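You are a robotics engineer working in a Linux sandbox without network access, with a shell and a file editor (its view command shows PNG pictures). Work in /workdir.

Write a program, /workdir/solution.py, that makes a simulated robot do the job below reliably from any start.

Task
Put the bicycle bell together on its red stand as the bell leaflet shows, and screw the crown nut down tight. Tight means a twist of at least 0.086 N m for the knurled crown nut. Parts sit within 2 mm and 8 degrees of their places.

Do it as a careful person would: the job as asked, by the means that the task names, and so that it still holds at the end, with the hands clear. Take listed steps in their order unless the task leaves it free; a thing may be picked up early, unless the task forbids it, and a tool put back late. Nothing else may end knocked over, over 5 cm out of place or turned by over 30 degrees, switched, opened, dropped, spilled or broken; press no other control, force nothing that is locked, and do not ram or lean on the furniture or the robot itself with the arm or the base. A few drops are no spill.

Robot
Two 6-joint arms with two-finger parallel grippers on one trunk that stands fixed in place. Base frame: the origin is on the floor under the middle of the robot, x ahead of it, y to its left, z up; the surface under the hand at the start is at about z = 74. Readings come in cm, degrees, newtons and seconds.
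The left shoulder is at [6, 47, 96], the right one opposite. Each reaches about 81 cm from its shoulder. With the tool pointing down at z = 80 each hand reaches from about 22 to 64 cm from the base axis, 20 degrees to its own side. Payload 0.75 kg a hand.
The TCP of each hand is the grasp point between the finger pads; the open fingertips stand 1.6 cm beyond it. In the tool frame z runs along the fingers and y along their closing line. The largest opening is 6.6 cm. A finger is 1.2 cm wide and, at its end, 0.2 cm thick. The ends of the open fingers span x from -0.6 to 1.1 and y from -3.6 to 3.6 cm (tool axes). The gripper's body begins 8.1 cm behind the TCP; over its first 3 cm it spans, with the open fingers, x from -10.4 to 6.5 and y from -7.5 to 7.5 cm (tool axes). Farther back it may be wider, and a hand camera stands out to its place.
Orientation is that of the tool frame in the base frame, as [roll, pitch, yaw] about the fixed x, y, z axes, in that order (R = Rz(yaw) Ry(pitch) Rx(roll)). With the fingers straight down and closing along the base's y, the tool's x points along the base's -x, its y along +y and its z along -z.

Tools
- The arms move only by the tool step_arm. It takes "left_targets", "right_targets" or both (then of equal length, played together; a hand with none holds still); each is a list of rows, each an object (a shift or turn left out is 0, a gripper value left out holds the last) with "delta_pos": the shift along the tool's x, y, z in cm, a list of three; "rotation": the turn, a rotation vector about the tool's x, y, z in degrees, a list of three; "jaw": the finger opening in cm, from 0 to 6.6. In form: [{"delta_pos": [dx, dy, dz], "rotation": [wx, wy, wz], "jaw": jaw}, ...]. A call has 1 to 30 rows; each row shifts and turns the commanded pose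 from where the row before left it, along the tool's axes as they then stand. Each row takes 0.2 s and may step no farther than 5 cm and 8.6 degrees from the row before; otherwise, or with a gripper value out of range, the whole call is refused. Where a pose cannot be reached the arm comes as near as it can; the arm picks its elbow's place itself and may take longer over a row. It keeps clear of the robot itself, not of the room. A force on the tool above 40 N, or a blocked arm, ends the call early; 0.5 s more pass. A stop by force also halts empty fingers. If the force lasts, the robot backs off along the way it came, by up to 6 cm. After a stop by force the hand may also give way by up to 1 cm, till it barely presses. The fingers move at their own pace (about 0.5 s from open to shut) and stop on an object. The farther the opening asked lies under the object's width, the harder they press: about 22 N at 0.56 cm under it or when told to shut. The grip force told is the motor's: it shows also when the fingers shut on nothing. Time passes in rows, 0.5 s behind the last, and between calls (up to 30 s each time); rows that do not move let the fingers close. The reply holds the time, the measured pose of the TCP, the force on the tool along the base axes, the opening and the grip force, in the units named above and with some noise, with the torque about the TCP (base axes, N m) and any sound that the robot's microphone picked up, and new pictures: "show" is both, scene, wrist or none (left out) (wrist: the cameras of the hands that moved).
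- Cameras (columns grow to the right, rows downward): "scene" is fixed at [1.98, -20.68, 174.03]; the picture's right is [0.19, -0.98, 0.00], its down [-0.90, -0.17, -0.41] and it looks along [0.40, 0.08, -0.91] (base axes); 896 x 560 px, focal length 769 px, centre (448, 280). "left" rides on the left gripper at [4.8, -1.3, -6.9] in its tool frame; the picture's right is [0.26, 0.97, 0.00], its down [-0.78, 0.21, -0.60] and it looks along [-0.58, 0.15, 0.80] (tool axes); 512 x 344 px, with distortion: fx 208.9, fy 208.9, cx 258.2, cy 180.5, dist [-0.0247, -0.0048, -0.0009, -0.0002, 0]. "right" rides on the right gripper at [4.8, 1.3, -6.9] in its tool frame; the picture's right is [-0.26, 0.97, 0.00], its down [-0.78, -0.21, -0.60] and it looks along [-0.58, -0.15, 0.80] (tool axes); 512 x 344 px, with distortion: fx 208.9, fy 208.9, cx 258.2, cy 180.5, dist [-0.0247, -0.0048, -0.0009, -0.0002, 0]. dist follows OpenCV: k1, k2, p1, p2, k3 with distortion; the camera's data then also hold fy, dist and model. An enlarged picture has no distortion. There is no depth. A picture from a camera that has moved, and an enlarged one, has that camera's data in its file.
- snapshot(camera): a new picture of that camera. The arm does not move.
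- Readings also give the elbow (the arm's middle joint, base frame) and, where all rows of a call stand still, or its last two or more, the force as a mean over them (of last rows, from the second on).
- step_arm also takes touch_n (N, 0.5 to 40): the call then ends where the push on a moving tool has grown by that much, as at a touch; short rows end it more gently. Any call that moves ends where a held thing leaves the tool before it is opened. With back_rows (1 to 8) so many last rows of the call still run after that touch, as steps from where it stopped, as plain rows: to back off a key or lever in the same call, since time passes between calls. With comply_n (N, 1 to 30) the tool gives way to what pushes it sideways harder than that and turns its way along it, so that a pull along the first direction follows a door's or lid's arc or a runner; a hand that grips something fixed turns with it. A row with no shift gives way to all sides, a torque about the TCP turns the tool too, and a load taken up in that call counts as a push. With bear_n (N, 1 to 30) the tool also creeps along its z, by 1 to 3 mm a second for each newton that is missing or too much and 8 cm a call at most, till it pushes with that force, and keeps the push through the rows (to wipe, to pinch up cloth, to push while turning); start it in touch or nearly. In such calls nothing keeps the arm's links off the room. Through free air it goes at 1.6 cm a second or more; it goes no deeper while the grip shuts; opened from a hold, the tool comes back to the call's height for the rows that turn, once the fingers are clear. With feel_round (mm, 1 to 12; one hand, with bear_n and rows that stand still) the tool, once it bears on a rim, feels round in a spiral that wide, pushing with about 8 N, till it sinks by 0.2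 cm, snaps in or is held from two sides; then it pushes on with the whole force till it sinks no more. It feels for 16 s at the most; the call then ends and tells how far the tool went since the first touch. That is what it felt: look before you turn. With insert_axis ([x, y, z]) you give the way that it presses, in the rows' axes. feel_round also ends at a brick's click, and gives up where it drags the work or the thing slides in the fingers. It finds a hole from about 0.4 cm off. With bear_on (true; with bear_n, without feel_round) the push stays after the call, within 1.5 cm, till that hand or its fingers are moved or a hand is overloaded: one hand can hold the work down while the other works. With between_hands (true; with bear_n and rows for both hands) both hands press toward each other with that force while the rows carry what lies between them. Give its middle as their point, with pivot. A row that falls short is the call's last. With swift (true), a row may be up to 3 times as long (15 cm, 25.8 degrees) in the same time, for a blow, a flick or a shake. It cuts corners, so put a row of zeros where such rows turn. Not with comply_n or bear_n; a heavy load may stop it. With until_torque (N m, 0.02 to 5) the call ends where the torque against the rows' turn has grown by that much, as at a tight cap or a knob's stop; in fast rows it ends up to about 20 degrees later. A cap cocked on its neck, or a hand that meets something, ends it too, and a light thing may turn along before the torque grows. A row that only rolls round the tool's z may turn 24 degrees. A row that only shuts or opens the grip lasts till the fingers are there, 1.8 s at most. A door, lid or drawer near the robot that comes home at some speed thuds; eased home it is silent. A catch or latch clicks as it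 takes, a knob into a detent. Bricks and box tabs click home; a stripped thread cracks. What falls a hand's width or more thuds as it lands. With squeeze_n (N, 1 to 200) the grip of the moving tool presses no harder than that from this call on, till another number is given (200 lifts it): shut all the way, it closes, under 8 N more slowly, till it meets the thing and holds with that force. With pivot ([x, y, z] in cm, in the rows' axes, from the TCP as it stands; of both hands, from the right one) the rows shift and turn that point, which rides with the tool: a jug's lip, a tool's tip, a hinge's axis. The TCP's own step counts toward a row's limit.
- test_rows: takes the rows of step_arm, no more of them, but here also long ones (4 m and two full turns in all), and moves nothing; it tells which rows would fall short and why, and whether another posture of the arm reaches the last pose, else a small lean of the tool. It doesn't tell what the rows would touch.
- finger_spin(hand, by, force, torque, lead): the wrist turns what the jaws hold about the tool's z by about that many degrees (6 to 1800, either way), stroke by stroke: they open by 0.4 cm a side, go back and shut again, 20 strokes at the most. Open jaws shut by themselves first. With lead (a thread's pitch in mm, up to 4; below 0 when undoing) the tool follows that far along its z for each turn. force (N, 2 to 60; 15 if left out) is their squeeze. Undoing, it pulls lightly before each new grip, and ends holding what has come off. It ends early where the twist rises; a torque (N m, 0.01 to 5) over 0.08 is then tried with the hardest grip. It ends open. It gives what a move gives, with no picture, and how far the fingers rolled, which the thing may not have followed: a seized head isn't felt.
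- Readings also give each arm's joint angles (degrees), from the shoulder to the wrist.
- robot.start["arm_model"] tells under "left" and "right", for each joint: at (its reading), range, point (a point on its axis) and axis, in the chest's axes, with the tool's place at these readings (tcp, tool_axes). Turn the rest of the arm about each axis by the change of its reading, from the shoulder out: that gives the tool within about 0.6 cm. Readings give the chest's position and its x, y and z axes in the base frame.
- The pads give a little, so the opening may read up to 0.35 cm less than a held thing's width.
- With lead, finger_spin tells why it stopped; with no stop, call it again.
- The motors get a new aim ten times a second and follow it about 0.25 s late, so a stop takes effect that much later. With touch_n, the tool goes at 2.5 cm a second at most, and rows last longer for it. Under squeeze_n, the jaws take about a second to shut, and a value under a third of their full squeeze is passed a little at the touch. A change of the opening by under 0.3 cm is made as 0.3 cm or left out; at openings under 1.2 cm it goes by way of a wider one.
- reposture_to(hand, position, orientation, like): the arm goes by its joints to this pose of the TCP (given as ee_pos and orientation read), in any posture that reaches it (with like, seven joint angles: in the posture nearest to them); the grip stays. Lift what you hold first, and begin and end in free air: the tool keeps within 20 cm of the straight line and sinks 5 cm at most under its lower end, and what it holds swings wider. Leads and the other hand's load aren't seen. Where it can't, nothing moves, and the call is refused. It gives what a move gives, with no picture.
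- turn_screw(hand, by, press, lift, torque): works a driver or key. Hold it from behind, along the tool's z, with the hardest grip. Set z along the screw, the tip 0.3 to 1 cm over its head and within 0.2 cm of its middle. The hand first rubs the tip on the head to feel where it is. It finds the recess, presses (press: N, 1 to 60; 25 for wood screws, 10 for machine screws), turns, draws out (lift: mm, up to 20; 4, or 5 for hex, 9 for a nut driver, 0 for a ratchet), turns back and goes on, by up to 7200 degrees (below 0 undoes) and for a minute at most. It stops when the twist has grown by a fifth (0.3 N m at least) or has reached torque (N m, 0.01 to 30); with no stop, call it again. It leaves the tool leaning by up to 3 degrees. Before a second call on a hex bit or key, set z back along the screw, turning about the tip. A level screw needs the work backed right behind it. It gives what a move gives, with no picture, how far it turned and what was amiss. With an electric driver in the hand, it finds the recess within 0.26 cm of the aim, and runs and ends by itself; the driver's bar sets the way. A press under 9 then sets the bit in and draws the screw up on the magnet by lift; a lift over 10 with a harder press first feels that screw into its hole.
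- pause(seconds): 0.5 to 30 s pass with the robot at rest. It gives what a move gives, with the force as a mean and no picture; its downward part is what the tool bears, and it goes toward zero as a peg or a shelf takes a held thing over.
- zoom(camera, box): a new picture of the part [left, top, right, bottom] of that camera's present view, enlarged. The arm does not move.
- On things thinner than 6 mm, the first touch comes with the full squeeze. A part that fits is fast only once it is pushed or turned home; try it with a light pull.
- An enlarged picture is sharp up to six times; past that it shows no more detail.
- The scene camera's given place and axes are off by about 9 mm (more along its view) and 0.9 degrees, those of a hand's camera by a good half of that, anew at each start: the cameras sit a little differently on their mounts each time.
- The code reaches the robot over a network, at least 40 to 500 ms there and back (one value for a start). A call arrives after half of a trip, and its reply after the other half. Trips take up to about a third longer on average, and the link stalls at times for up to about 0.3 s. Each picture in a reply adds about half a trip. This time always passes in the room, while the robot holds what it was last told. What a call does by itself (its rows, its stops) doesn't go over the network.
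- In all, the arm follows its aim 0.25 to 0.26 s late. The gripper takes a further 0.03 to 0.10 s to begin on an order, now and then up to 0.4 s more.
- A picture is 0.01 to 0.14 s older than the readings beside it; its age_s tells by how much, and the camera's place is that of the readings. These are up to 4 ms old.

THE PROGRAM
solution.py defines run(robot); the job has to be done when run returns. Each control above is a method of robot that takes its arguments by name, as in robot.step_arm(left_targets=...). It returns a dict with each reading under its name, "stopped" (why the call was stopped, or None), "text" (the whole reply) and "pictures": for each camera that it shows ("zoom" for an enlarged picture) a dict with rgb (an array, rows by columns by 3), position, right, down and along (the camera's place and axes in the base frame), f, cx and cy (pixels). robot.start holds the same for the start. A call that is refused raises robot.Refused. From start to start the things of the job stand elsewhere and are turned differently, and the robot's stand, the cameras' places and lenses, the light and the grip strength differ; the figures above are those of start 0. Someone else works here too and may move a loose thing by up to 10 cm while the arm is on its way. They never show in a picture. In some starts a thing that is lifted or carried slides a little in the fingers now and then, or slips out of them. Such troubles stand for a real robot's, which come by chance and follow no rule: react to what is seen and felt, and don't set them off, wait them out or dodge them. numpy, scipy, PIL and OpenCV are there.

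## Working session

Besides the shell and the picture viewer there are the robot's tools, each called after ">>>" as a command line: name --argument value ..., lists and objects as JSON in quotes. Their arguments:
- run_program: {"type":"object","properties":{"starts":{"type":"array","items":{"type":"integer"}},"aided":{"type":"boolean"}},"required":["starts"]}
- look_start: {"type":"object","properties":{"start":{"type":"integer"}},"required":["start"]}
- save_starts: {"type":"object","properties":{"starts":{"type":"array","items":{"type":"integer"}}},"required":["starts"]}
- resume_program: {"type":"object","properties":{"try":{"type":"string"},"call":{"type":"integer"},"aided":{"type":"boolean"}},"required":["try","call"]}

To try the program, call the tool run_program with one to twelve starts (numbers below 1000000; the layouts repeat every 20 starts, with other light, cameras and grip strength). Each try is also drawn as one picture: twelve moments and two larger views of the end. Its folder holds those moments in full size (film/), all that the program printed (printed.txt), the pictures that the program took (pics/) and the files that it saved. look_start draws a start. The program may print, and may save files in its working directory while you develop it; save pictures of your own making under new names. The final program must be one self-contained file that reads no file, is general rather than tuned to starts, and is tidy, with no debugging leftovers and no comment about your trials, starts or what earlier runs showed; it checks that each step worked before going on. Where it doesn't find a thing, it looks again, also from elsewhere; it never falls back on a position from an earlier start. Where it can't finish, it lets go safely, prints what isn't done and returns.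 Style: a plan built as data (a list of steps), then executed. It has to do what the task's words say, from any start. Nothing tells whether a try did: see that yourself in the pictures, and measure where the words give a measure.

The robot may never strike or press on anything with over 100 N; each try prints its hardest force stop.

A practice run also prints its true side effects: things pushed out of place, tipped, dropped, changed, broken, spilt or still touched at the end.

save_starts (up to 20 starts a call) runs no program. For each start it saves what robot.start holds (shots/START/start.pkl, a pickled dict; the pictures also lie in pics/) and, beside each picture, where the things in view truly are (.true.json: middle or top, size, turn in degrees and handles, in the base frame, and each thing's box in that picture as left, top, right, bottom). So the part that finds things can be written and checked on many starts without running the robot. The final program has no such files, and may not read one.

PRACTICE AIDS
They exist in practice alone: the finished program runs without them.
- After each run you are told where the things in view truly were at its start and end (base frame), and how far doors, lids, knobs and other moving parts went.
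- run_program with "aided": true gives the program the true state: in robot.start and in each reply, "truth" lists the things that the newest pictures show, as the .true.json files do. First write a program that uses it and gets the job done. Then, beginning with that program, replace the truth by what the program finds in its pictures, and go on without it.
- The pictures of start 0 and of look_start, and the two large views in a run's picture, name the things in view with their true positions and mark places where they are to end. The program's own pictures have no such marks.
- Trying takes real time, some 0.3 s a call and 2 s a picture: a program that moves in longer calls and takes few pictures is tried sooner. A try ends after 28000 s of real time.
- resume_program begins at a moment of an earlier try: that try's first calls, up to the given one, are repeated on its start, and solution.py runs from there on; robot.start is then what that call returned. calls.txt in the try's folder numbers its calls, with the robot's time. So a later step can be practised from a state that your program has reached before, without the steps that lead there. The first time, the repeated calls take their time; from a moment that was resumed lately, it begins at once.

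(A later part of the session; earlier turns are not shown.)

```bash
cd /workdir && cat dev/kit.py dev/find.py dev/room.py dev/cal.py
```

```text
# ---------------------------------------------------------------- the kit

BOARD, TABLE = (-14.0, 12.0, -26.0, 26.0), -0.9
BELL = np.array([0.0, 0.0, 7.0])
FOOT_TOP, PLATE = 1.98, 6.21
LEVER_PIN, GEAR_PIN, SPRING_PIN, EAR_PIN = (-1.7, -0.8), (-0.1, 1.5), (0.9, -1.6), (0.12, 1.02)

FOOT = soft_box(-4.5, 4.5, -6.5, 6.5, 0.0, FOOT_TOP, 0.27)
CRADLE = join([soft_box(x, x + 0.79, y, y + 1.58, 1.7, 5.19, 0.25) for x in (-1.49, 0.7) for y in (-5.79, 4.21)])
HANDLEBAR = lathe([(0, -6.39), (1.06, -6.39), (1.06, 6.39), (0, 6.39)], count=32).at(pose((0, 0, 4.33)) @ about(0, 90))
BASE = join([lathe([(0, 5.92), (2.7, 5.92), (2.7, PLATE), (0, PLATE)], count=48),
             loft([[(*(2.55 * a), PLATE), (*(2.55 * a), 6.51), (*(2.7 * a), 6.51), (*(2.7 * a), PLATE)]
                   for a in circle(40, -94, 176)]),
             pin(0.53, PLATE, 6.49, 0), pin(0.38, 6.49, 8.75, 0.05), pin(0.245, 8.75, 9.7, 0.105),
             pin(0.2, PLATE, 7.08, 0.08, LEVER_PIN), pin(0.2, PLATE, 7.08, 0.08, GEAR_PIN),
             pin(0.35, PLATE, 6.45, 0, SPRING_PIN), pin(0.15, 6.45, 7.07, 0.07, SPRING_PIN)])
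STAND = FOOT + CRADLE + HANDLEBAR + BASE
# Room left for the leaflet and whatever else stands behind the board.
SURROUNDINGS = box(0, 0.5, -50, -5, 0, 33).at(pose((16.2, 0, TABLE)) @ about(1, 36)) + box(16, 30, -5, 45, 4.5, 5)
# The board has a peg for each of these parts. The camera looks for them there first.
HOMES = {'gear': spun(8.2, (-8.55, 11.5, 0.6)), 'pinion': spun(12.9, (-8.55, 19, 0.8)),
         'rotor': spun(90, (-0.53, 12.5, 0.8)),
         'first ring': pose((-0.25, 20, 0.8)), 'second ring': pose((6.6, 20, 0.8))}
BLOCKS = box(-10.5, -6.05, -15.34, -10.8, 0, 0.9) + box(-8.8, -6.23, -20.26, -19.68, 0, 0.9)
PEGS = join([pin(0.6, 0, 0.8, 0, (3.0, -20.55)), pin(0.21, 0.8, 1.14, 0, (3.0, -20.55)),
             *(pin(0.55, 0, home[2, 3], 0, home[:2, 3]) for home in HOMES.values())])
# The heights of the table, the board, the blocks and the stand's foot.
LEVELS = np.array([TABLE, 0, 0.9, FOOT_TOP])

# Each part has its origin where its bore meets its underside.
LEVER_OUTLINE = [(2.5, -0.43), (2.5, 0.43), (0.56, 0.43), (0.47, 1.05), (0.14, 1.35), (-0.2, 1.09), (-0.28, 0.46),
                 (-0.49, 0.15), *teeth(191.9 + 4.83 * np.arange(-2, 3), 4.83, 2.24, 2.37, 0.8, 0.25), (-0.27, -0.43)]
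LEVER = join([prism(LEVER_OUTLINE, 0, 0.24, (0, 0)), tube(0.26, 0.435, 0.24, 0.67),
              pin(0.15, 0.24, 0.85, 0.07, EAR_PIN), soft_box(2.3, 3.79, -0.47, 0.51, 0, 1.5, 0.23)])
SPRING = join([tube(0.245, 0.35, 0, 0.29, (-1, 0)), tube(0.245, 0.35, 0, 0.29, (1, 0)),
               pin(0.26, -0.57, 0.57, 0).at(pose((0, 0, 0.3)) @ about(1, 90)).weighted(np.array([0.3, 0]))])
GEAR = cog(22, 0.226, 0.838, 0.935, 0.76, 0.3, 0.5).at(pose((0, 0, 0.3))) + tube(0.226, 0.45, 0, 0.3).weighted(0.2)
PINION = cog(14, 0.407, 0.565, 0.662, 0.74, 0.29, 0.62)
WING = soft_box(0.59, 2.04, -0.48, 0.48, 0, 0.25, 0.06) + pin(0.18, 0.25, 0.85, 0.07, (1.5, 0))
ROTOR = bush(0.41, 0.675, 0.99) + WING + WING.at(spun(180))
RING = bush(0.27, 0.65, 0.4)
NUT = join([cog(20, 0.25, 0.739, 0.803, 0.73, 0.42, 0.905),
            lathe(circle(6, 0, 90) * (0.725, 0.33) + (0, 0.905), count=20, crease=0)])
DOME = lathe([(0.27, 2.1), (2.0, 1.5), (2.77, 0.5), (2.77, 0), (2.89, 0),
              *(circle(12, 0, 88.1) ** (0.7, 1) * (2.89, 1.75) + (0, 0.45)), (0.27, 2.1), (2.0, 1.5)], count=64)
# The dome mirrors its surroundings, so its outline counts for less than its rim and its hole.
DOME.weights[(DOME.edges[:, :2, 2].max(1) > 0.5) & (DOME.edges[:, :2, 2].max(1) < 2.09)] *= 0.3
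DOME.weights[np.linalg.norm(DOME.edges[:, :2, :2], axis=2).max(1) < 0.3] *= 5


def all_round(count):
    return np.arange(count) * 360 / count


def pinches(centre, width, yaws, rolls=(0,), cost=0.0):
    """Grips on a part at a point, as (pose of the hand, width, cost). With no yaw the jaws close along the part's y."""
    hands = (spun(np.array(yaws), centre)[:, None, None, None] @ about(0, np.array(rolls))[:, None, None]
             @ about(1, all_round(60))[:, None] @ pose(np.outer((-0.25, 0, 0.25), (1, 0, 0))))
    costs = cost + (wrap(np.array(rolls), 90)[:, None, None] / 8) ** 2 + np.array([0.25, 0, 0.25])
    costs = np.broadcast_to(costs, hands.shape[:4])
    return [(hand, width, each) for hand, each in zip(hands.reshape(-1, 4, 4), costs.ravel())]


class Part:
    """A part of the bell: its shape, how it can be held and where it is thought to be.

    It looks the same in so many turns about its z, and may swing about that by these angles unnoticed. Its bore opens
    at its mouth, and the jaws open by the slack to let it go. Its clarity is the share of its edges that show for sure
    on the bell. Its spot is the point under it where it last was."""

    def __init__(self, name, mesh, turns, grips, swings=(), mouth=(0, 0, 0), slack=0.6, clarity=0.35):
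        self.name, self.mesh, self.turns, self.swings = name, mesh, turns, swings
        self.mouth, self.slack, self.clarity = np.array(mouth, float), slack, clarity
        self.grips, self.widths, self.costs = (np.array(column) for column in zip(*grips))
        self.cloud = mesh.cloud(0.14)
        self.middle = (self.cloud.min(0) + self.cloud.max(0)) / 2
        self.radius = np.linalg.norm(self.cloud - self.middle, axis=1).max()
        self.twins = about(2, all_round(turns))
        self.pose, self.spot, self.sketchbook = HOMES.get(name), np.zeros(3), None

    def under(self, where):
        return np.r_[apply(where, self.middle)[:2], apply(where, self.cloud)[:, 2].min()]

    def likelihood(self, where):
        """A small bonus for lying upright, and a penalty for standing on end."""
        height = apply(where, self.middle)[..., 2] - apply(where, self.cloud)[..., 2].min(-1)
        return 0.05 * where[..., 2, 2] - 0.6 * (np.maximum(height - self.middle[2], 0) / self.radius) ** 2

    def shun(self, grip):
        """Makes a grip that has failed, and those like it, less attractive."""
        likeness = np.sum(self.grips[:, :3, :3] * self.grips[grip, :3, :3], axis=(1, 2)) - 3
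        self.costs = self.costs + 3 * np.exp(4 * likeness)

    def nearest_twin(self, where, other):
        twins = where @ self.twins
        return twins[np.argmax(np.sum(twins[:, :3, :3] * other[:3, :3], axis=(1, 2)))]

    def apart(self, a, b):
        """How unlike two poses of the part look, in degrees, with a millimetre counting as two."""
        step = gap(self.nearest_twin(a, b), b, apply(b, self.middle))
        return np.linalg.norm(step[3:]) + 20 * np.linalg.norm(apply(a, self.middle) - apply(b, self.middle))


def make_parts():
    ring = pinches((0, 0, 0.14), 1.3, all_round(24))
    coil = pinches((0, 0, 0.28), 0.52, (0, 180), (-18, -6, 0, 6, 18, 60, 72, 84, 90, 96, 108, 120))
    # Taken by its ends, the spring swings round unless the fingertips lie along the axes of its eyes.
    eyes = [(hand @ pose(0.1 * UP), width, cost)
            for hand, width, cost in pinches((0, 0, 0.145), 2.7, (90, 270), cost=-1) if abs(hand[2, 2]) < 0.15]
    # A finger that brushes a wing turns the rotor in the grip.
    wings = (WING + WING.at(spun(180))).cloud(0.14)
    hub = [grip for grip in pinches((0, 0, 0.55), 1.35, np.add.outer((0, 180), range(-45, 46, 9)).ravel())
           if gripper_distance(apply(inverse(grip[0]), wings), 1.25, 1.35).min() > 0.12]
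    return {part.name: part for part in (
        Part('lever', LEVER, 1, pinches((3.05, 0.02, 0.6), 0.98, (0, 180))
             + pinches((3.05, 0.02, 0.75), 1.49, (90, 270), cost=0.5)),
        Part('spring', SPRING, 2, coil + eyes, slack=0.4, clarity=0.26),
        Part('gear', GEAR, 22, pinches((0, 0, 0.48), 1.87, all_round(22))),
        Part('pinion', PINION, 14, pinches((0, 0, 0.26), 1.32, all_round(28))),
        Part('rotor', ROTOR, 2, hub, swings=range(12, 180, 12)),
        Part('first ring', RING, 24, ring), Part('second ring', RING, 24, ring),
        Part('dome', DOME, 24, pinches((0, 0, 0.27), 5.78, all_round(24)), mouth=(0, 0, 2.1)),
        Part('nut', NUT, 20, pinches((0, 0, 0.42), 1.6, all_round(20))))}


# ---------------------------------------------------------------- finding parts

def sphere(count):
    z, angle = 1 - (2 * np.arange(count) + 1) / count, np.arange(count) * np.pi * (3 - 5 ** 0.5)
    return np.c_[np.sqrt(1 - z * z)[:, None] * np.c_[np.cos(angle), np.sin(angle)], z]


def righting(ups):
    """The turns that bring these directions to the vertical."""
    axes = unit(np.cross(ups, UP) + (1e-9, 0, 0))
    return pose(np.zeros_like(ups), turn(axes * np.degrees(np.arccos(np.clip(ups[..., 2:], -1, 1)))))


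class Sketchbook:
    """The ways in which a part may lie, and short strokes along its edges as they show from all sides."""

    SIDES, STROKES = sphere(160), 56

    def __init__(self, part):
        ups = np.r_[[UP], sphere(90)] if part.turns < 3 else np.insert(circle(13, 0, 180)[:, ::-1], 1, 0, axis=1)
        lying = righting(ups) @ pose(-part.middle)
        heights = apply(lying, part.cloud)[..., 2]
        stable = np.ptp(heights, axis=1) < min(3.6, 1.5 * part.radius + 0.8)
        lying = (pose(np.outer(-heights.min(1), UP)) @ lying)[stable]
        yaws = all_round(int(np.clip(16 * part.radius, 24, 48)))
        self.poses = (about(2, yaws[yaws < 360 / (2 if part.turns == 2 else 1)])[:, None] @ lying).reshape(-1, 4, 4)
        self.middle, self.bonus, self.strokes = part.middle, 0.3 * part.likelihood(self.poses), []
        blank = {'rgb': np.zeros((300, 300, 3), np.uint8), 'f': 3000 / part.radius, 'cx': 150, 'cy': 150}
        view = View(blank, pose())
        for turned in inverse(righting(-self.SIDES)):
            view.camera = pose(part.middle) @ turned @ pose(-25 * UP)
            points, normals, weight, edge, _ = view.outline(part.mesh, spacing=5)
            outward = (normals * np.sign(np.sum(normals * (view.project(points)[0] - 150), 1))[:, None]) @ (1, 1j)
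            weight = weight / np.sqrt(np.exp(-np.abs(outward[:, None] - outward) ** 2 / 0.2) @ weight)
            bearing = np.angle(outward / np.sqrt(weight @ outward ** 2 + 1e-9) * (1 - 1j))
            order = np.argsort(np.round(4 * bearing), kind='stable')
            marks = (np.arange(self.STROKES) + 0.5) / self.STROKES * weight.sum()
            chosen = order[np.searchsorted(np.cumsum(weight[order]), marks)]
            along = unit(np.diff(part.mesh.edges[edge[chosen], :2], axis=1)[:, 0])
            self.strokes.append(np.r_[points[chosen], points[chosen] + 0.05 * along])
        self.strokes = np.array(self.strokes)

    def shadows(self, eye):
        """For each pose, where the strokes show on the level it lies on, and in which of eight directions they run."""
        sides = np.argmax((apply(inverse(self.poses), eye) - self.middle) @ self.SIDES.T, axis=1)
        points = apply(self.poses, self.strokes[sides])
        start, end = np.split((eye + (points - eye) * eye[2] / (eye[2] - points[..., 2:]))[..., :2], 2, axis=1)
        x, y = np.moveaxis(end - start, -1, 0)
        return start, np.round(np.arctan2(y, x) * 8 / np.pi).astype(int) % 8


def edge_maps(view, spot, count, pixel, cover):
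    """How clearly edges of eight directions show on the level around a spot, in cells of two pixels."""
    ticks = pixel * np.arange(-2 * count, 2 * count + 1)
    pixels, depth = view.project(spot + np.stack(np.meshgrid(ticks, ticks, 0, indexing='ij'), -1)[:, :, 0])
    pixels, shrink = pixels.astype(np.float32), pixel * view.f / np.median(depth)
    smooth = cv2.GaussianBlur(np.sqrt(view.rgb.astype(np.float32) + 8), (0, 0), 0.7 * max(shrink, 1))
    flat = cv2.remap(smooth, pixels, None, cv2.INTER_LINEAR, borderMode=cv2.BORDER_REPLICATE)
    bare = cv2.remap(np.uint8(~view.mask(cover.over(spot[2] + 0.25))), pixels, None, cv2.INTER_NEAREST)
    bare = cv2.erode(bare, np.ones((7, 7), np.uint8))
    gx, gy = np.gradient(flat, axis=(0, 1))
    maps = []
    for c, s in circle(16)[:8]:
        across, along = np.linalg.norm(gy * c - gx * s, axis=2), np.linalg.norm(gx * c + gy * s, axis=2)
        clear = np.maximum(across - 1.1 * along, 0) ** 2
        clear = cv2.dilate(bare * clear / (clear + 0.04), np.ones((3, 3), np.uint8))
        maps.append((cv2.GaussianBlur(clear, (0, 0), 0.6) - 0.8 * cv2.GaussianBlur(clear, (0, 0), 12))[::2, ::2])
    return np.array(maps, np.float32)


def scan(view, part, spot, reach, pixel, cover):
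    """The poses in which a part may lie on the level around a spot, with their merits, the best first."""
    if part.sketchbook is None:
        part.sketchbook = Sketchbook(part)
    points, directions = part.sketchbook.shadows(view.eye - spot)
    cells, steps = np.round(points / pixel / 2).astype(int), int(reach / pixel / 2)
    margin = np.abs(cells).max()
    maps = edge_maps(view, spot, margin + steps, pixel, cover)
    windows = sliding_window_view(maps, (2 * steps + 1,) * 2, axis=(1, 2))
    merits, places = [], []
    for direction, cell in zip(directions, cells + margin):
        quarters = windows[direction.reshape(4, -1), *cell.T.reshape(2, 4, -1)].mean(1)
        total = np.prod(np.maximum(quarters, 0) + 0.02, axis=0)
        merits.append(total.max() ** 0.25)
        places.append((*np.divmod(total.argmax(), len(total)), steps))
    poses = pose(spot + (np.array(places) - steps) * 2 * pixel) @ part.sketchbook.poses
    merits = np.array(merits) + part.sketchbook.bonus
    order = np.argsort(-merits)
    return merits[order], poses[order]


def rating(match):
    return (match.score - 0.1) * match.count ** 0.5


def recognise(view, part, spot, reach, cover):
    """The best merit of a part near a spot in a close picture, and its likeliest poses."""
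    merits, poses = scan(view, part, spot, reach, 0.025, cover)
    guesses, matches = [], []
    for guess in poses[:300]:
        if len(guesses) < 8 and all(part.apart(guess, other) > 25 for other in guesses):
            guesses.append(guess)
            match = Match(guess)
            for spread in ((0.06, 0.06, 0.3, 7, 7, 5), (0.03, 0.03, 0.3, 4, 4, 3)):
                match = fit([view], part.mesh, match.pose, np.array(spread), cover, apply(match.pose, part.middle))
            matches.append(match)
    return merits[0], [match.pose for match in sorted(matches, key=rating, reverse=True)[:4]]


def reconcile(views, covers, part, guess, tilt):
    """The pose near a guess that suits pictures from several sides, each a little off, and its match in each."""
    stray, matches = sigmas(0.08, 0.08, 0.08, tilt / 4, tilt / 4, 1), []
    for doubt in (sigmas(0.2, 0.2, 0.4, tilt, tilt, 4), sigmas(0.2, 0.2, 0.2, tilt / 2, tilt / 2, 2)):
        belief, matches = Belief(guess, doubt), []
        for view, cover in zip(views, covers):
            matches.append(best_fit(view, part.mesh, belief.pose, belief.covariance + stray, 1, 2, cover=cover))
            if matches[-1].score > 0.15:
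                belief.take(matches[-1], stray)
        guess = belief.pose
    return guess, matches


# ---------------------------------------------------------------- keeping clear

DOWN = about(1, 180)
ATTITUDES = np.array([about(2, yaw) @ about(1, pitch) @ about(0, roll) @ DOWN for yaw in range(0, 360, 15)
                      for pitch in range(-45, 46, 9) for roll in range(-30, 31, 10)])


def floor(points, margin=0.1):
    x, y = points[..., 0], points[..., 1]
    on_board = (x > BOARD[0] - margin) & (x < BOARD[1] + margin) & (y > BOARD[2] - margin) & (y < BOARD[3] + margin)
    return np.where(on_board, 0.0, TABLE)


def ground(points):
    """The height of what lies under points: the bell's base, the stand's foot, the board or the table."""
    x, y, z = np.moveaxis(np.abs(points), -1, 0)
    over_base, over_foot = (np.hypot(x, y) < 2.6) & (z > 5), (x < 4.3) & (y < 6.3) & (z > 1)
    return np.select([over_base, over_foot], [PLATE, FOOT_TOP], floor(points, -0.2))


def headroom(hands, jaw):
    """For each pose of the hand, how far the gripper stays over board and table."""
    corners = apply(hands, gripper_corners(jaw))
    return np.min(corners[..., 2] - floor(corners) - np.repeat([0, 0.3], [16, 8]), axis=-1)


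class Room:
    """What the hands have to keep clear of, as named clouds of points."""

    def __init__(self):
        rim = np.array([(BOARD[i], BOARD[j], 0) for i, j in ((0, 2), (1, 2), (1, 3), (0, 3))])
        self.clouds = {'base': BASE.cloud(0.14), 'stand': (FOOT + CRADLE + HANDLEBAR).cloud(0.5),
                       'supports': (BLOCKS + PEGS).cloud(0.3), 'surroundings': SURROUNDINGS.cloud(2.0),
                       'rim': np.linspace(rim, np.roll(rim, 1, axis=0), 150).reshape(-1, 3)}

    def put(self, part, where):
        part.pose = where
        if where is None:
            self.clouds.pop(part.name, None)
        else:
            self.clouds[part.name], part.spot = apply(where, part.cloud), part.under(where)

    def points(self, skip=()):
        return np.concatenate([cloud for name, cloud in self.clouds.items() if name not in skip])

    def clearance(self, hands, narrow, wide, skip=()):
        """For each pose of the hand, how near the gripper comes to anything."""
        points, places = self.points(skip), hands[:, :3, 3]
        points = points[np.linalg.norm(points - places.mean(0), axis=1) < 22 + np.ptp(places, axis=0).max()]
        distances = gripper_distance(apply(inverse(hands), points), narrow, wide)
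        return np.minimum(headroom(hands, wide), distances.min(1, initial=9))

    def load_clearance(self, hands, load, skip=()):
        """For each pose of the hand, how near the points that it carries come to anything."""
        points = apply(hands, load)
        distance = cKDTree(self.points(skip)).query(points, distance_upper_bound=3)[0]
        return np.minimum(distance, points[..., 2] - floor(points)).min(1)

    def route(self, arm, goal, jaw):
        """Joint angles that lead to the goal, rising as little as keeps the hand and its load clear."""
        start, best = arm.pose, (-np.inf, None)
        for rise in (0, 2, 4, 7, 11, 16):
            ends = []
            for end in (start, goal):
                height = min(rise, max(20 - end[2, 3], 0))
                inward = unit((arm.shoulder - end[:3, 3]) * (1, 1, 0)) * max(height - 4, 0) * 0.4
                ends.append(arm.joints_for(between(end, pose(UP * height + inward) @ end, 4)))
            up, down = ends[0], ends[1][::-1]
            across = np.linspace(up[-1], down[0], int(np.abs(down[0] - up[-1]).max() / 4) + 6)
            path = np.r_[up, across, down, arm.joints_for(goal)[None]]
            hands = arm.hand_at(path)
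            room = self.clearance(hands, min(jaw, arm.jaw), max(jaw, arm.jaw))
            if arm.load:
                room = np.minimum(room, self.load_clearance(hands, apply(arm.held, arm.load.cloud[::6])))
            away = np.minimum(*(np.linalg.norm(hands[:, :3, 3] - end[:3, 3], axis=1) + min(there, 0.4) - 0.2
                                for end, there in ((start, room[0]), (goal, room[-1]))))
            spare = np.min(room - np.minimum(away * np.where(away > 0, 0.4, 1), 2.0)) - 3 * np.any(path[:, 2] < 16)
            if spare > best[0]:
                best = spare, path
            if spare >= 0:
                break
        if best[0] < 0: note('   tight route', best[0])  #D
        return best[1]

    def go(self, arm, goal, jaw=None):
        if goal is None:
            raise Setback('there is no room for the hand')
        arm.follow(self.route(arm, goal, arm.jaw if jaw is None else jaw), 0.7 if arm.load else 1.0, jaw=jaw)
        arm.halt()

    def vantage(self, arm, point, distance, cost, margin=1.5):
        """The cheapest free pose from which the camera sees the point between the open fingers."""
        eye = inverse(arm.palm)[:3, 3]
        hands = pose(point) @ ATTITUDES @ pose(-eye - distance * unit((0.6, 0, 0.9) - eye))
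        joints = arm.joints_for(hands)
        allowed = arm.chain.allows(joints)
        hands, joints = hands[allowed], joints[allowed]
        order = np.argsort(cost(unit(apply(hands, eye) - point), joints))
        for first in range(0, len(order), 20):
            batch = hands[order[first:first + 20]]
            free = batch[self.clearance(batch, WIDEST, WIDEST) > margin]
            if len(free):
                return free[0]
        return None

    def park(self, arm):
        self.go(arm, arm.hand_at(np.array([3.0 * arm.side, -20, 112, 0, 88, 0])), WIDEST)


# ---------------------------------------------------------------- calibration

# Views of the stand: its distance from the camera, and the wrist's three angles.
STAND_VIEWS = ((25, 0, 70, 0), (22, 0, 50, -50), (21, 25, 75, -110), (20, 0, 75, -160), (20, -25, 60, -60),
               (19, 0, 35, 20), (19, 25, 65, 70), (18, -15, 70, 150), (30, 0, 100, 90))


def red_patches(view):
    """The places where the stand may be, by the red patches of a picture, the likeliest first."""
    red, green, blue = cv2.GaussianBlur(view.rgb, (0, 0), 1.5).astype(float).transpose(2, 0, 1)
    redness = np.minimum(red - 3 * green + 2 * blue, red - green) / (red + green + blue + 30)
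    found = []
    for level in (0.02, 0.04, 0.07, 0.11, 0.16):
        mask = cv2.morphologyEx((redness > level).astype(np.uint8), cv2.MORPH_CLOSE, np.ones((11, 11), np.uint8))
        for contour in cv2.findContours(mask, cv2.RETR_EXTERNAL, cv2.CHAIN_APPROX_SIMPLE)[0]:
            middle, size, _ = cv2.minAreaRect(view.on_level(contour[:, 0], 1.7)[:, :2].astype(np.float32))
            found.append((np.linalg.norm(np.sort(size) - (9.5, 13.5)), np.array([*middle, 0])))
    places = []
    for misfit, place in sorted(found, key=lambda item: item[0]):
        if misfit < 7 and np.linalg.norm(place) < 25 and all(np.linalg.norm(place - other) > 1.5 for other in places):
            places.append(place)
    return places[:3]


def find_stand(arm):
    """Looks down at the table till the stand is recognised, and ties the arm to it."""
    for waist, shoulder, elbow, pitch in ((-57, 25, 55, 108), (-45, 20, 62, 115), (-35, 15, 70, 105), (-45, 5, 80, 85)):
        arm.follow([np.array([waist * arm.side, shoulder, elbow, 0, pitch, 0])], jaw=WIDEST)
        arm.halt()
        wide = arm.picture(apply(arm.camera_at(arm.q), (0, 0, 30)), 60)
        for place in red_patches(wide):
            view = arm.picture(place + 4 * UP, 24)
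            match = best_fit(view, STAND, pose(place), np.diag([0.6, 0.6, 1, 3, 3, 3]) ** 2, 0.5, 8, cover=view.fingers,
                             pivot=place + 4 * UP)
            note('stand?', place, match.score)  #D
            if match.score > 0.38:
                arm.learn(view, match, BELL)
                return
    raise Setback('the red stand was not found')


def see_stand(arm, cover=None, span=13, tries=6):
    view = arm.picture(BELL - 2.5 * UP, span)
    cover = view.fingers if cover is None else view.fingers + cover
    return view, best_fit(view, STAND, pose(), arm.doubt(arm.q, BELL), 0.45, tries, cover=cover, pivot=BELL)


def calibrate(arm, room):
    find_stand(arm)
    for distance, roll, pitch, spin in STAND_VIEWS:
        wish = np.array([roll * arm.side, pitch, spin * arm.side])
        goal = room.vantage(arm, BELL - 2 * UP, distance,
                            lambda _, q: np.linalg.norm((q[:, 3:] - wish) * (1, 1, 0.5), axis=1), margin=3)
        if goal is not None:
            room.go(arm, goal)
            view, match = see_stand(arm)
            show(view, STAND.at(match.pose), 'stand %.2f' % match.score)  #D
            if match.score > 0.38:
                arm.learn(view, match, BELL)
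    if len(arm.sightings) < 6:
        raise Setback('the stand was not seen well enough')


def find_fingertips(arm, room):
    """Measures where the fingers are from the camera, with the bare board behind them."""
    for y in (17, 10, 22):
        spot = np.array([-3.0, y * arm.side, 0])
        room.go(arm, room.vantage(arm, spot, 17, lambda sight, q: np.abs(q[:, 5]) / 200 - sight[:, 2]))
        seen = []
        for jaw in (2.0, WIDEST):
            arm.grip(jaw)
            view = arm.picture(apply(arm.pose, (-0.6, 0, -0.8)), 6.5 if jaw > 3 else 4)
            seen.append((view, arm.jaw))
        step, covariance = np.zeros(6), np.diag([0.4, 0.4, 0.5, 0.6, 0.6, 0.6]) ** 2
        scores = []
        for view, jaw in seen[::-1] + seen:
            view.camera = inverse(arm.palm)
            belief = Belief(nudge(step, np.zeros(3)), covariance)
            match = best_fit(view, fingers(jaw, 2), belief.pose, covariance + 1e-5 * np.eye(6), 0.8, 6)
            scores.append(match.score)
            belief.take(match, 1e-5 * np.eye(6))
            step, covariance = gap(belief.pose, pose(), np.zeros(3)), belief.covariance
            show(view, fingers(jaw, 2).at(belief.pose), 'fingers %.2f' % match.score)  #D
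        note('fingers', step, scores)  #D
        if min(scores[2:]) > 0.65:
            arm.palm = arm.palm @ belief.pose
            return
    raise Setback('the fingertips were not seen well enough')
```

```bash
cd /workdir && sed -n '/^class Match/,$p' dev/vis.py; cat dev/dbg.py; sed -n '1,/def forward/p' dev/arm.py
```

```text
class Match:
    """Where a mesh fits the pictures, how much of its edge length is found there, and how sure that place is."""

    def __init__(self, where, score=0.0, count=0, information=None):
        self.pose, self.score, self.count, self.information = where, score, count, information


def gather(views, mesh, cover, pivot, reach, spacing):
    """Rates, weights, step offsets and step clearness for all edge points in all views."""
    found = []
    for view in views:
        points, normals, weight = view.outline(mesh, cover(view) if callable(cover) else cover, spacing)[:3]
        if len(points):
            found.append((view.rates(points, normals, pivot), weight, *view.steps(points, normals, reach)))
    return [np.concatenate(column) for column in zip(*found)] if found else None


def search(rates, weight, clear, spread, draws=1200):
    """The step, drawn from the spread, that brings most edge points onto colour steps."""
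    reach = clear.shape[1] // 2
    values, vectors = np.linalg.eigh(spread.T @ (rates.T * weight) @ rates @ spread / weight.sum())
    basis, scale = spread @ vectors, np.sqrt(np.maximum(values, 1e-9))
    rows = np.arange(len(rates)) * clear.shape[1]
    moves = (rates @ basis).T.astype(np.float32)
    best, width = np.zeros((1, len(scale))), max(scale.max() / 3.5, 1.0)
    jitter = np.ones(len(scale))
    while True:
        span = np.arange(-int(2.5 * width), int(2.5 * width) + 1)
        padded = np.pad(clear, ((0, 0), (span[-1], span[-1])))
        table = np.max([padded[:, k:k + clear.shape[1]] * np.exp(-0.5 * (offset / width) ** 2)
                        for k, offset in enumerate(span)], 0)
        table = ((table - table.mean(1, keepdims=True)) * weight[:, None]).astype(np.float32).ravel()
        trials = np.r_[best, best[RNG.integers(len(best), size=draws)] + RNG.normal(size=(draws, len(scale))) * jitter]
        cells = np.clip(trials.astype(np.float32) @ moves + reach + 0.5, 0, 2 * reach).astype(int) + rows
        merit = table[cells].sum(1) / weight.sum() - 0.002 * np.sum(trials ** 2, 1)
        best = trials[np.argsort(-merit)[:16]]
        if width <= 1.0:
            return basis @ best[0]
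        jitter, width = np.minimum(0.6 * width / scale, 0.6), max(width * 0.6, 1.0)


def fit(views, mesh, guess, spread, cover=None, pivot=None, spacing=4.0):
    """Fits a mesh to pictures. The columns of spread are the likely steps about the pivot (one sigma each)."""
    pivot = guess[:3, 3].copy() if pivot is None else pivot
    spread = np.diag(spread) if np.ndim(spread) == 1 else spread
    spread = spread[:, np.any(spread != 0, axis=0)]
    found = gather(views, mesh.at(guess), cover, pivot, 1, 3 * spacing)
    if found is None:
        return Match(guess)
    reach = int(np.clip(3 * np.sqrt(np.mean(np.sum((found[0] @ spread) ** 2, 1))) + 4, 6, 90))
    rates, weight, _, clear = gather(views, mesh.at(guess), cover, pivot, reach, 1.5 * spacing)
    amount = np.linalg.lstsq(spread, search(rates, weight, clear, spread), rcond=None)[0]
    for width in (2.0, 1.2, 0.9):
        step = spread @ amount
        found = gather(views, mesh.at(nudge(step, pivot) @ guess), cover, pivot + step[:3], 6, spacing)
        if found is None:
            return Match(guess)
        rates, weight, offsets, clear = found
        moves, base = rates @ spread, amount.copy()
        for _ in range(8):
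            near = clear * np.exp(-0.5 * ((offsets - (moves @ (amount - base))[:, None]) / width) ** 2)
            total = near.sum(1)
            trust = 0.15 * weight * total / (total + 0.25)
            aim = np.sum(near * offsets, 1) / (total + 1e-9) + moves @ base
            amount = np.linalg.solve((moves.T * trust) @ moves + np.eye(len(amount)), moves.T @ (trust * aim))
    score = np.sum(weight * near.max(1)) / weight.sum()
    return Match(nudge(spread @ amount, pivot) @ guess, score, weight.sum(), (rates.T * trust) @ rates)


class Belief:
    """A pose and the covariance of steps about its origin."""

    def __init__(self, where, covariance):
        self.pose, self.covariance = where, covariance

    def take(self, match, wobble):
        """Takes in a match that was fitted from this belief, widened by the wobble."""
        origin, wide = self.pose[:3, 3], self.covariance + wobble
        gain = self.covariance @ inverse(wide)
        narrow = inverse(inverse(wide) + match.information)
        self.pose = nudge(gain @ gap(match.pose, self.pose, origin), origin) @ self.pose
        self.covariance = self.covariance - gain @ (wide - narrow) @ gain.T


def best_fit(view, mesh, guess, covariance, enough, tries, **options):
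    best, spread = Match(guess), np.linalg.cholesky(covariance)
    for _ in range(tries):
        match = fit([view], mesh, guess, spread, **options)
        if match.score > 0.2 and np.trace(covariance[:3, :3]) > 0.1:
            match = fit([view], mesh, match.pose, np.array([0.1, 0.1, 0.1, 0.7, 0.7, 0.7]), **options)
        best = max(best, match, key=lambda m: m.score)
        if best.score > enough:
            break
    return best


def refit(view, mesh, guess, usual, unusual, cover, pivot, swings=()):
    """The fit within the usual spread about the guess, unless the unusual one or a swing holds a clearly better fit.

    One picture tells depth poorly, so a fit that differs mostly in depth has to be better by more."""
    options = {'cover': cover, 'pivot': pivot}
    near = best_fit(view, mesh, guess, usual, 0.55, 2, **options)
    far = best_fit(view, mesh, guess, usual + unusual, near.score + 0.15, 2 if near.score > 0.4 else 6, **options)
    for angle in swings if near.score < 0.5 else ():
        swung = best_fit(view, mesh, guess @ about(2, angle), usual + sigmas(0.1, 0.1, 0, 0, 0, 4), 0, 1, **options)
        far = max(far, swung, key=lambda match: match.score)
    far = best_fit(view, mesh, far.pose, usual, 0, 1, **options)
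    step, sight = gap(far.pose, near.pose, pivot)[:3], unit(pivot - view.eye)
    depth = abs(step @ sight) - 2 * np.linalg.norm(np.cross(step, sight))
    _LOG['refit'] = '%.2f/%.2f n%d' % (near.score, far.score, near.count) + (' d%.2f' % depth if depth > .05 and far.score > near.score + .05 else '')  #D
    return far if far.score > near.score + 0.05 + 0.55 * max(depth, 0) else near


def sigmas(*values):
    return np.diag(np.square(values))
import pickle, time  #D
np.set_printoptions(precision=3, suppress=True, linewidth=220)  #D
_LOG = {'false': False, 'n': 0, 't': 0.0, 'cpu': time.process_time()}  #D
def note(*a):  #D
    with open('log.txt', 'a') as f: print('[%d %d]' % (_LOG['t'], time.process_time() - _LOG['cpu']), *['%.3f' % x if isinstance(x, float) else np.round(x, 3) if isinstance(x, (list, np.ndarray)) and len(x) and not isinstance(x[0], (str, tuple)) else x for x in a], file=f)  #D
def record(arm, view):  #D
    _LOG['n'] += 1; view.n = _LOG['n']  #D
    with open('views.pkl', 'ab') as f: pickle.dump(dict(n=view.n, png=cv2.imencode('.png', view.rgb)[1], f=view.f, cx=view.centre[0] + .5, cy=view.centre[1] + .5, camera=view.camera, q=view.q, hand=view.hand, jaw=arm.jaw, arm=arm.hand, t=arm.time, tag=_LOG.get('tag', '')), f)  #D
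def trace(arm):  #D
    _LOG['t'] = arm.time  #D
    with open('trace.pkl', 'ab') as f: pickle.dump((arm.hand, arm.time, np.array(arm.aim), arm.q, arm.jaw, arm.reply[arm.hand + '_contact_force'], arm.reply[arm.hand + '_grip_force'], _LOG.get('tag', ''), arm.reply[arm.hand + '_moment']), f)  #D
def show(view, meshes, text='', cover=None):  #D
    im = cv2.resize(view.rgb[:, :, ::-1], None, fx=1.5, fy=1.5, interpolation=cv2.INTER_CUBIC)  #D
    for mesh, col in zip(meshes if isinstance(meshes, list) else [meshes], ((0, 255, 0), (0, 0, 255), (255, 255, 0), (255, 0, 255))):  #D
        for p in (view.project(view.outline(mesh, cover, 5.)[0])[0] + .5) * 1.5 - .5: cv2.circle(im, tuple(np.round(p * 4).astype(int)), 3, col, -1, cv2.LINE_AA, 2)  #D
    cv2.putText(im, '%d t%d %s' % (view.n, _LOG['t'], text), (4, 40), 0, .7, (0, 255, 255), 2, cv2.LINE_AA)  #D
    _LOG['s'] = _LOG.get('s', 0) + 1; cv2.imwrite('s%03d.jpg' % _LOG['s'], im)  #D
def spy(arm, *names):  #D
    if 'truth' not in arm.robot.start: return  #D
    T = arm.robot.snapshot(camera=arm.hand)['truth']  #D
    for t in T + arm.robot.start['truth']:  #D
        if t['name'] == 'bell stand': _LOG.setdefault('S', np.array(t['centre']) * (1, 1, 0) + (0, 0, 74.9))  #D
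    for t in T:  #D
        if any(n.split()[-1] == t['name'].split()[-1] for n in names): note('      truth', t['name'], np.array(t['centre']) - _LOG.get('S', 0), 'yaw', t['yaw'], 'tilt', t['tilt'])  #D
def save(job, number):  #D
    note('## step', number, 'calls', _LOG.get('calls'))  #D
    pickle.dump(({h: {k: v for k, v in a.__dict__.items() if k not in ('robot', 'load', 'chain', 'reply')} | {'chain_': a.chain.__dict__} for h, a in job.arms.items()}, job.arm.hand, {n: (p.pose, p.spot) for n, p in job.parts.items()}, [p.name for p in job.fitted], _LOG.get('S')), open('state%02d.pkl' % number, 'wb'))  #D


# ---------------------------------------------------------------- the gripper

# The hand's frame has the tool's axes and lies midway between the fingertips.
TIPS = pose((0.36, 0, 1.6))
WIDEST = 6.6
# A finger's sections: distance behind the tip, then its back, front, inner and outer face.
FINGER = np.array([(0.0, -0.5, 0.5, -0.01, 0.16), (3.0, -1.63, 1.05, 0.31, 1.55), (4.5, -2.2, 1.33, 0.47, 2.24),
                   (5.6, -2.6, 2.45, 0.4, 2.5), (7.0, -3.0, 2.7, 0.2, 2.6), (9.7, -3.0, 2.7, 0.2, 2.6)])
# The body and the camera: back, front, half width, and distance behind the tips.
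BODY = ((-10.8, 6.2, 7.5, 9.7), (3.0, 6.4, 2.8, 7.6))


def finger_sections(jaw, side):
    return np.array([[(x, side * (jaw / 2 + y), -behind) for x, y in
                      ((back, inner), (front, inner), (front, outer), (back, outer))[::side]]
                     for behind, back, front, inner, outer in FINGER[::-1]])


def fingers(jaw, sections=len(FINGER)):
    stacks = [finger_sections(jaw, side)[-sections:] for side in (1, -1)]
    return join([loft([*stack, np.tile(stack[-1].mean(0), (4, 1))], 0) for stack in stacks])


def gripper_corners(jaw):
    body = [(x, y, -behind) for back, front, half, behind in BODY for x in (back, front) for y in (-half, half)]
    return np.r_[finger_sections(jaw, 1)[-2:].reshape(-1, 3), finger_sections(jaw, -1)[-2:].reshape(-1, 3), body]


def gripper_distance(points, narrow, wide):
    """How far points of the hand's frame lie from the gripper while its jaws move between two openings."""
    x, y, z = points[..., 0], np.abs(points[..., 1]), points[..., 2]
    back, front, inner, outer = (np.interp(-z, FINGER[:, 0], column) for column in FINGER.T[1:])
    distance = np.maximum.reduce([z, 0.93 * (back - x), x - front,
                                  narrow / 2 + inner - y, 0.9 * (y - wide / 2 - outer)])
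    for back, front, half, behind in BODY:
        distance = np.minimum(distance, np.maximum.reduce([z + behind, back - x, x - front, y - half]) - 0.3)
    return distance


# ---------------------------------------------------------------- the arms

# The middle of the area that both hands reach, at the height of a board on the table, in the base frame.
WORKPLACE = np.array([44.0, 0.0, 74.9])


class Setback(Exception):
    """A step did not go as planned."""


def joint_rates(forward, q, pivot):
    """The step about the pivot that one degree of each joint makes."""
    here = forward(q)
    return np.transpose([gap(moved, here, pivot) / 0.01 for moved in forward(q + 0.01 * np.eye(6))])


class Chain:
    """An arm as its motors read it. Tool poses are given from the shoulder, along the chest's axes."""

    LOW, HIGH = np.array([-150, -60, 27, -100, 14, -165]), np.array([150, 66, 160, 100, 120, 165])
    SOFTNESS, FRICTION = np.array([0, 1.4, 0.7, 4.0, 2.1, 10]), np.array([0.18, 0.28, 0.28, 0.11, 0.3, 0.15])
    # A joint that doesn't slide still creeps towards its aim, with these time constants in seconds.
    CREEP = np.array([18, 46, 14, 40, 45, 100])
    # Points along the upper front edge of the robot's own pedestal.
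    PEDESTAL = np.array([(11.5, y, -12.4) for y in range(-12, 13)])

    def __init__(self, start, hand):
        model = start['arm_model'][hand]
        shoulder, elbow, wrist = np.array(model['point'])[[1, 3, 5]]
        links = np.diff([shoulder, elbow, wrist, model['tcp']], axis=0)
        self.upper, self.fore, self.last = np.linalg.norm(links, axis=1)
        self.bend = np.degrees(np.arccos(unit(elbow - shoulder)[2])) - model['at'][1]
        self.root = pose(np.round(start['chest position'], 1) + shoulder)

    def forward(self, q):
```

```bash
cd /workdir && cat dev/bench.py
```

```text
# ---------------------------------------------------------------- looking

# The share of a thing's edges that a picture has to show for it to count as seen.
SEEN = 0.25
# Where a part may come to rest on the stand.
ON_STAND = np.array([(0, 0, PLATE), (0, 0, 7.0), *((x, y, FOOT_TOP) for x in (-3, 3) for y in (-3, 3))])


def cells(xs, ys):
    spots = np.array([(x, y, 0.0) for y in ys for x in xs if -20 < x < 14 and abs(y) < 45]).reshape(-1, 3)
    return spots + np.outer(floor(spots), UP)


def come_to_rest(part, where):
    """The nearest pose in which a part can lie, and a bonus for how likely it is to lie so."""
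    level = LEVELS[np.argmin(np.abs(LEVELS - where[2, 3]))]
    flat = slant(where) < 4 and abs(level - where[2, 3]) < 0.3
    if flat:
        where = spun(heading(where), (*where[:2, 3], level))
    points = apply(where, part.cloud)
    sunk = max(np.max(ground(points) - points[:, 2]), 0)
    return raised(where, sunk), 0.15 * flat + part.likelihood(where) - max(sunk - 0.15, 0)


class Bench:
    """The arms, the parts, and what the hands' cameras tell about them.

    The drift is how far off the working arm found the stand when it last looked; it changes with the arm's posture."""

    def __init__(self, robot):
        self.room, self.parts, self.fitted = Room(), make_parts(), set()
        self.arms = {hand: Arm(robot, hand) for hand in ('left', 'right')}
        self.arm, self.drift = self.arms['left'], pose()
        for part in self.parts.values():
            self.room.put(part, part.pose)

    def use(self, arm):
        """Only one arm is over the table at a time."""
        if arm is not self.arm:
            self.room.park(self.arm)
            self.arm = arm

    def cover(self, view, but=None, drift=pose()):
        """All that may hide a thing in a picture."""
        placed = [part.mesh.at(part.pose) for part in self.parts.values() if part is not but and part.pose is not None]
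        meshes = [view.fingers, join([STAND, PEGS, *placed]).at(drift)]
        if self.arm.load:
            meshes.append(self.arm.load.mesh.at(view.hand @ self.arm.held))
        return join(meshes)

    def overlook(self, point, distance, angle=0, unlike=np.zeros(3)):
        """Brings a camera to look at a point, at about this angle from the vertical and unlike a line of sight."""
        offsets = self.room.points()[::8] - point
        offsets = offsets[(offsets[:, 2] > 1.2) & (np.linalg.norm(offsets, axis=1) < 14)]
        outward = unit(point * (1, 1, 0)) * np.exp(-np.linalg.norm(point[:2]) / 10)
        ways = []
        for arm in self.arms.values():
            def cost(sight, q):
                blocked = np.any(np.sum(offsets ** 2, 1) - (sight @ offsets.T) ** 2 < 1.2, axis=-1)
                return (((np.degrees(np.arccos(sight[..., 2])) - angle) / (12 if angle else 32)) ** 2 + 2 * blocked
                        + sight @ (5 * unlike - 3 * outward) + 40 * np.maximum(sight @ unlike - 0.8, 0)
                        + np.maximum(50 - q[..., 2], 0) / 40 + np.abs(q[..., 3:] - arm.q[3:]).max(-1) / 300
                        + 0.8 * (arm is not self.arm))

            hand = self.room.vantage(arm, point, distance, cost)
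            if hand is not None:
                ways.append((cost(unit((hand @ inverse(arm.palm))[:3, 3] - point), arm.joints_for(hand)), arm, hand))
        if ways:
            _, arm, hand = min(ways, key=lambda way: way[0])
            self.use(arm)
            self.room.go(arm, hand, WIDEST)
        return bool(ways)

    # Finding parts

    def sees(self, spot):
        """Whether the camera has the ground around a spot in plain view."""
        view = View(self.arm.lens, self.arm.camera_at(self.arm.q))
        points = spot + 6 * np.c_[circle(8), np.zeros(8)]
        points = points[(np.abs(points[:, :2]) > (4.6, 6.6)).any(1) | (spot[2] > 1)]
        sight = view.eye - spot
        return (unit(sight)[2] > 0.8 and 20 < np.linalg.norm(sight) < 36
                and view.inside(view.project(points)[0], 25).all()
                and not view.hidden(points, fingers(self.arm.jaw).at(self.arm.pose) + STAND).any())

    def survey(self, spots):
        """A picture of the ground around each spot that a camera can get to."""
        _LOG['tag'] = 'survey'  #D
        spots, pictures = list(spots), []
        while spots:
            in_view = [self.sees(spot) for spot in spots]
            spot = spots.pop(np.argmax(in_view))
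            if any(in_view) or self.overlook(spot, 27):
                pictures.append((self.arm.picture(spot, 17.5), spot))
        return pictures

    def follow_leads(self, part, pictures):
        """Examines the places that look most like the part, till it is found."""
        leads, tried = [], []
        for view, spot in pictures:
            merits, poses = scan(view, part, spot, 4.2, 0.06, self.cover(view))
            middle = apply(poses[0], part.middle)
            sink = 0 if spot[2] > 1 else floor(middle) - spot[2]
            middle = view.on_level(view.project(middle)[0], middle[2] + sink)
            leads.append((merits[0], np.r_[middle[:2], spot[2] + sink]))
        leads.sort(key=lambda lead: -lead[0])
        note('leads', part.name, *['%.2f %s' % (m, p.round(1)) for m, p in leads[:5]])  #D
        for merit, spot in leads:
            if merit > 0.3 and len(tried) < 4 and all(np.linalg.norm(spot - other) > 1 for other in tried):
                tried.append(spot)
                if self.examine(part, spot):
                    for merit, other in leads if _LOG.get('false') else []:  #D
                        if np.linalg.norm(other - spot) > 6: where = part.pose; note('FALSE?'); self.examine(part, other); self.room.put(part, where); break  #D
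                    return True
        return False

    def examine(self, part, spot, reach=1.0):
        """Looks closely at a spot from two sides, and notes the part's pose if it lies there."""
        _LOG['tag'] = 'examine %s %.2f %.2f %.2f' % (part.name, *spot)  #D
        views, sight = [], np.zeros(3)
        point = spot + UP * part.middle[2]
        for _ in range(2):
            if not self.overlook(point, 16, 27, sight):
                return False
            views.append(self.arm.picture(point, 2.1 * part.radius + 2.2 * reach))
            sight = unit(views[-1].eye - point)
        covers = [self.cover(view, part) for view in views]
        merits, options = [], []
        for order in (slice(None), slice(None, None, -1)):
            merit, guesses = recognise(views[order][0], part, spot, reach, covers[order][0])
            merits.append(merit)
            upright = [spun(heading(guess), apply(guess, part.middle)) @ pose(-part.middle)
                       for guess in guesses if slant(guess) < 25]
            for guess, tilt in [(guess, 6) for guess in guesses] + [(guess, 0.05) for guess in upright[:1]]:
                where, matches = reconcile(views[order], covers[order], part, guess, tilt)
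                where, bonus = come_to_rest(part, where)
                options.append((sum(map(rating, matches)) * (1 + bonus), min(match.score for match in matches), where))
        _, score, where = max(options, key=lambda option: option[0])
        for v, c in zip(views, covers): show(v, part.mesh.at(where), '%s %.2f' % (part.name, score), c)  #D
        note('EXAMINE', part.name, 'merits', merits, 'score', score, apply(where, part.middle), 'tilt %d yaw %d' % (slant(where), heading(where)), 'low %.2f' % part.under(where)[2], 'sights %.2f' % (sight @ unit(views[0].eye - point)), '|', *['%.1f t%d z%.2f,' % (o[0], slant(o[2]), part.under(o[2])[2]) for o in sorted(options, key=lambda o: -o[0])[:5]]); spy(self.arm, part.name)  #D
        found = score > SEEN and score + np.mean(merits) > 0.71
        if found:
            self.room.put(part, where)
        return found

    def search(self, part):
        """Looks for a part where it last was, then around there, then all over the table."""
        if self.examine(part, part.spot, 1.8):
            return
        near = cells(*(part.spot[:2, None] + (-8, 0, 8)))
        if np.linalg.norm(part.spot[:2]) < 10:
            near = np.r_[near, ON_STAND]
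        everywhere = np.r_[cells((-16, -8, 0, 8, 13), range(-44, 37, 8)), ON_STAND]
        for spots in (near, everywhere):
            if self.follow_leads(part, self.survey(spots)):
                return
        raise Setback(f'the {part.name} was not found')

    # Measuring

    def match(self, part, guess, usual, unusual, drift=pose()):
        """Fits a part that lies about at the guess to a new picture."""
        middle = apply(guess, part.middle)
        view = self.arm.picture(middle, 2.1 * part.radius + 0.3 + 4 * unusual[0, 0] ** 0.5)
        match = refit(view, part.mesh, guess, usual + WOBBLE, unusual, self.cover(view, part, drift),
                      apply(guess, part.mouth), part.swings)
        show(view, part.mesh.at(match.pose), '%s %.2f' % (part.name, match.score), view.fingers)  #D
        note('look', part.name, _LOG['refit'], gap(match.pose, guess, middle))  #D
        return match

    def look_at(self, part, guess, usual, unusual):
        """Where the camera sees a part that lies about at the guess. If it doesn't, the part counts as lost."""
        match = self.match(part, guess, usual, unusual)
        if match.score < SEEN:
            self.room.put(part, None)
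            raise Setback(f'the {part.name} is not where it was expected')
        return match.pose

    def look_on_stand(self, part, guess, usual, unusual):
        """Notes where a part lies on the stand, from pictures of both, and tells whether it was seen."""
        self.check_stand()
        match = self.match(part, self.drift @ guess, usual, unusual, self.drift)
        self.room.put(part, inverse(self.drift) @ match.pose if match.score > part.clarity else None)
        return part.pose is not None

    def check_load(self):
        """Measures how the part lies in the fingers, and tells how far its farthest point has moved."""
        arm, part = self.arm, self.arm.load
        view = arm.picture(apply(arm.pose @ arm.held, part.middle), 2.1 * part.radius + 1.0)
        view.camera = inverse(arm.palm)
        match = refit(view, part.mesh, arm.held, sigmas(0.06, 0.03, 0.06, 2, 3, 2), sigmas(0.2, 0.05, 0.25, 6, 10, 4),
                      fingers(arm.jaw), np.zeros(3), part.swings)
        show(view, part.mesh.at(match.pose), 'held %.2f' % match.score, fingers(arm.jaw))  #D
        note('held', part.name, _LOG['refit'], gap(match.pose, arm.held, np.zeros(3)), 'jaw', arm.jaw)  #D
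        if match.score < SEEN:
            raise Setback(f'the {part.name} has shifted in the fingers')
        moved = np.linalg.norm(apply(match.pose, part.cloud) - apply(arm.held, part.cloud), axis=1).max()
        arm.held = match.pose
        return moved

    def check_stand(self):
        """Measures the drift. A stand that has slid takes the world along."""
        arm = self.arm
        hidden = self.parts['dome'] in (arm.load, *self.fitted)
        for span in (12, 20) if hidden else (7.5, 16):
            view = arm.picture(BELL - 0.8 * UP, span)
            cover, usual = self.cover(view), arm.doubt(arm.q, BELL) + 2 * WOBBLE
            match = refit(view, STAND, pose(), usual, sigmas(0.4, 0.4, 0, 0, 0, 2), cover, BELL)
            show(view, STAND.at(match.pose), 'stand %.2f' % match.score, cover)  #D
            note('drift', _LOG['refit'], gap(match.pose, pose(), BELL))  #D
            if match.score > 0.3:
                break
        else:
            raise Setback('the stand is not where it was')
        self.drift, slide = match.pose, spun(heading(match.pose), apply(match.pose, BELL) * (1, 1, 0))
        if np.linalg.norm(slide[:2, 3]) > 0.25 or abs(heading(slide)) > 1.5:
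            note('STAND SLID')  #D
            self.drift = inverse(slide) @ match.pose
            for each in self.arms.values():
                each.world = inverse(slide) @ each.world
            for part in self.parts.values():
                if part.pose is not None and part not in self.fitted:
                    self.room.put(part, inverse(slide) @ part.pose)
```

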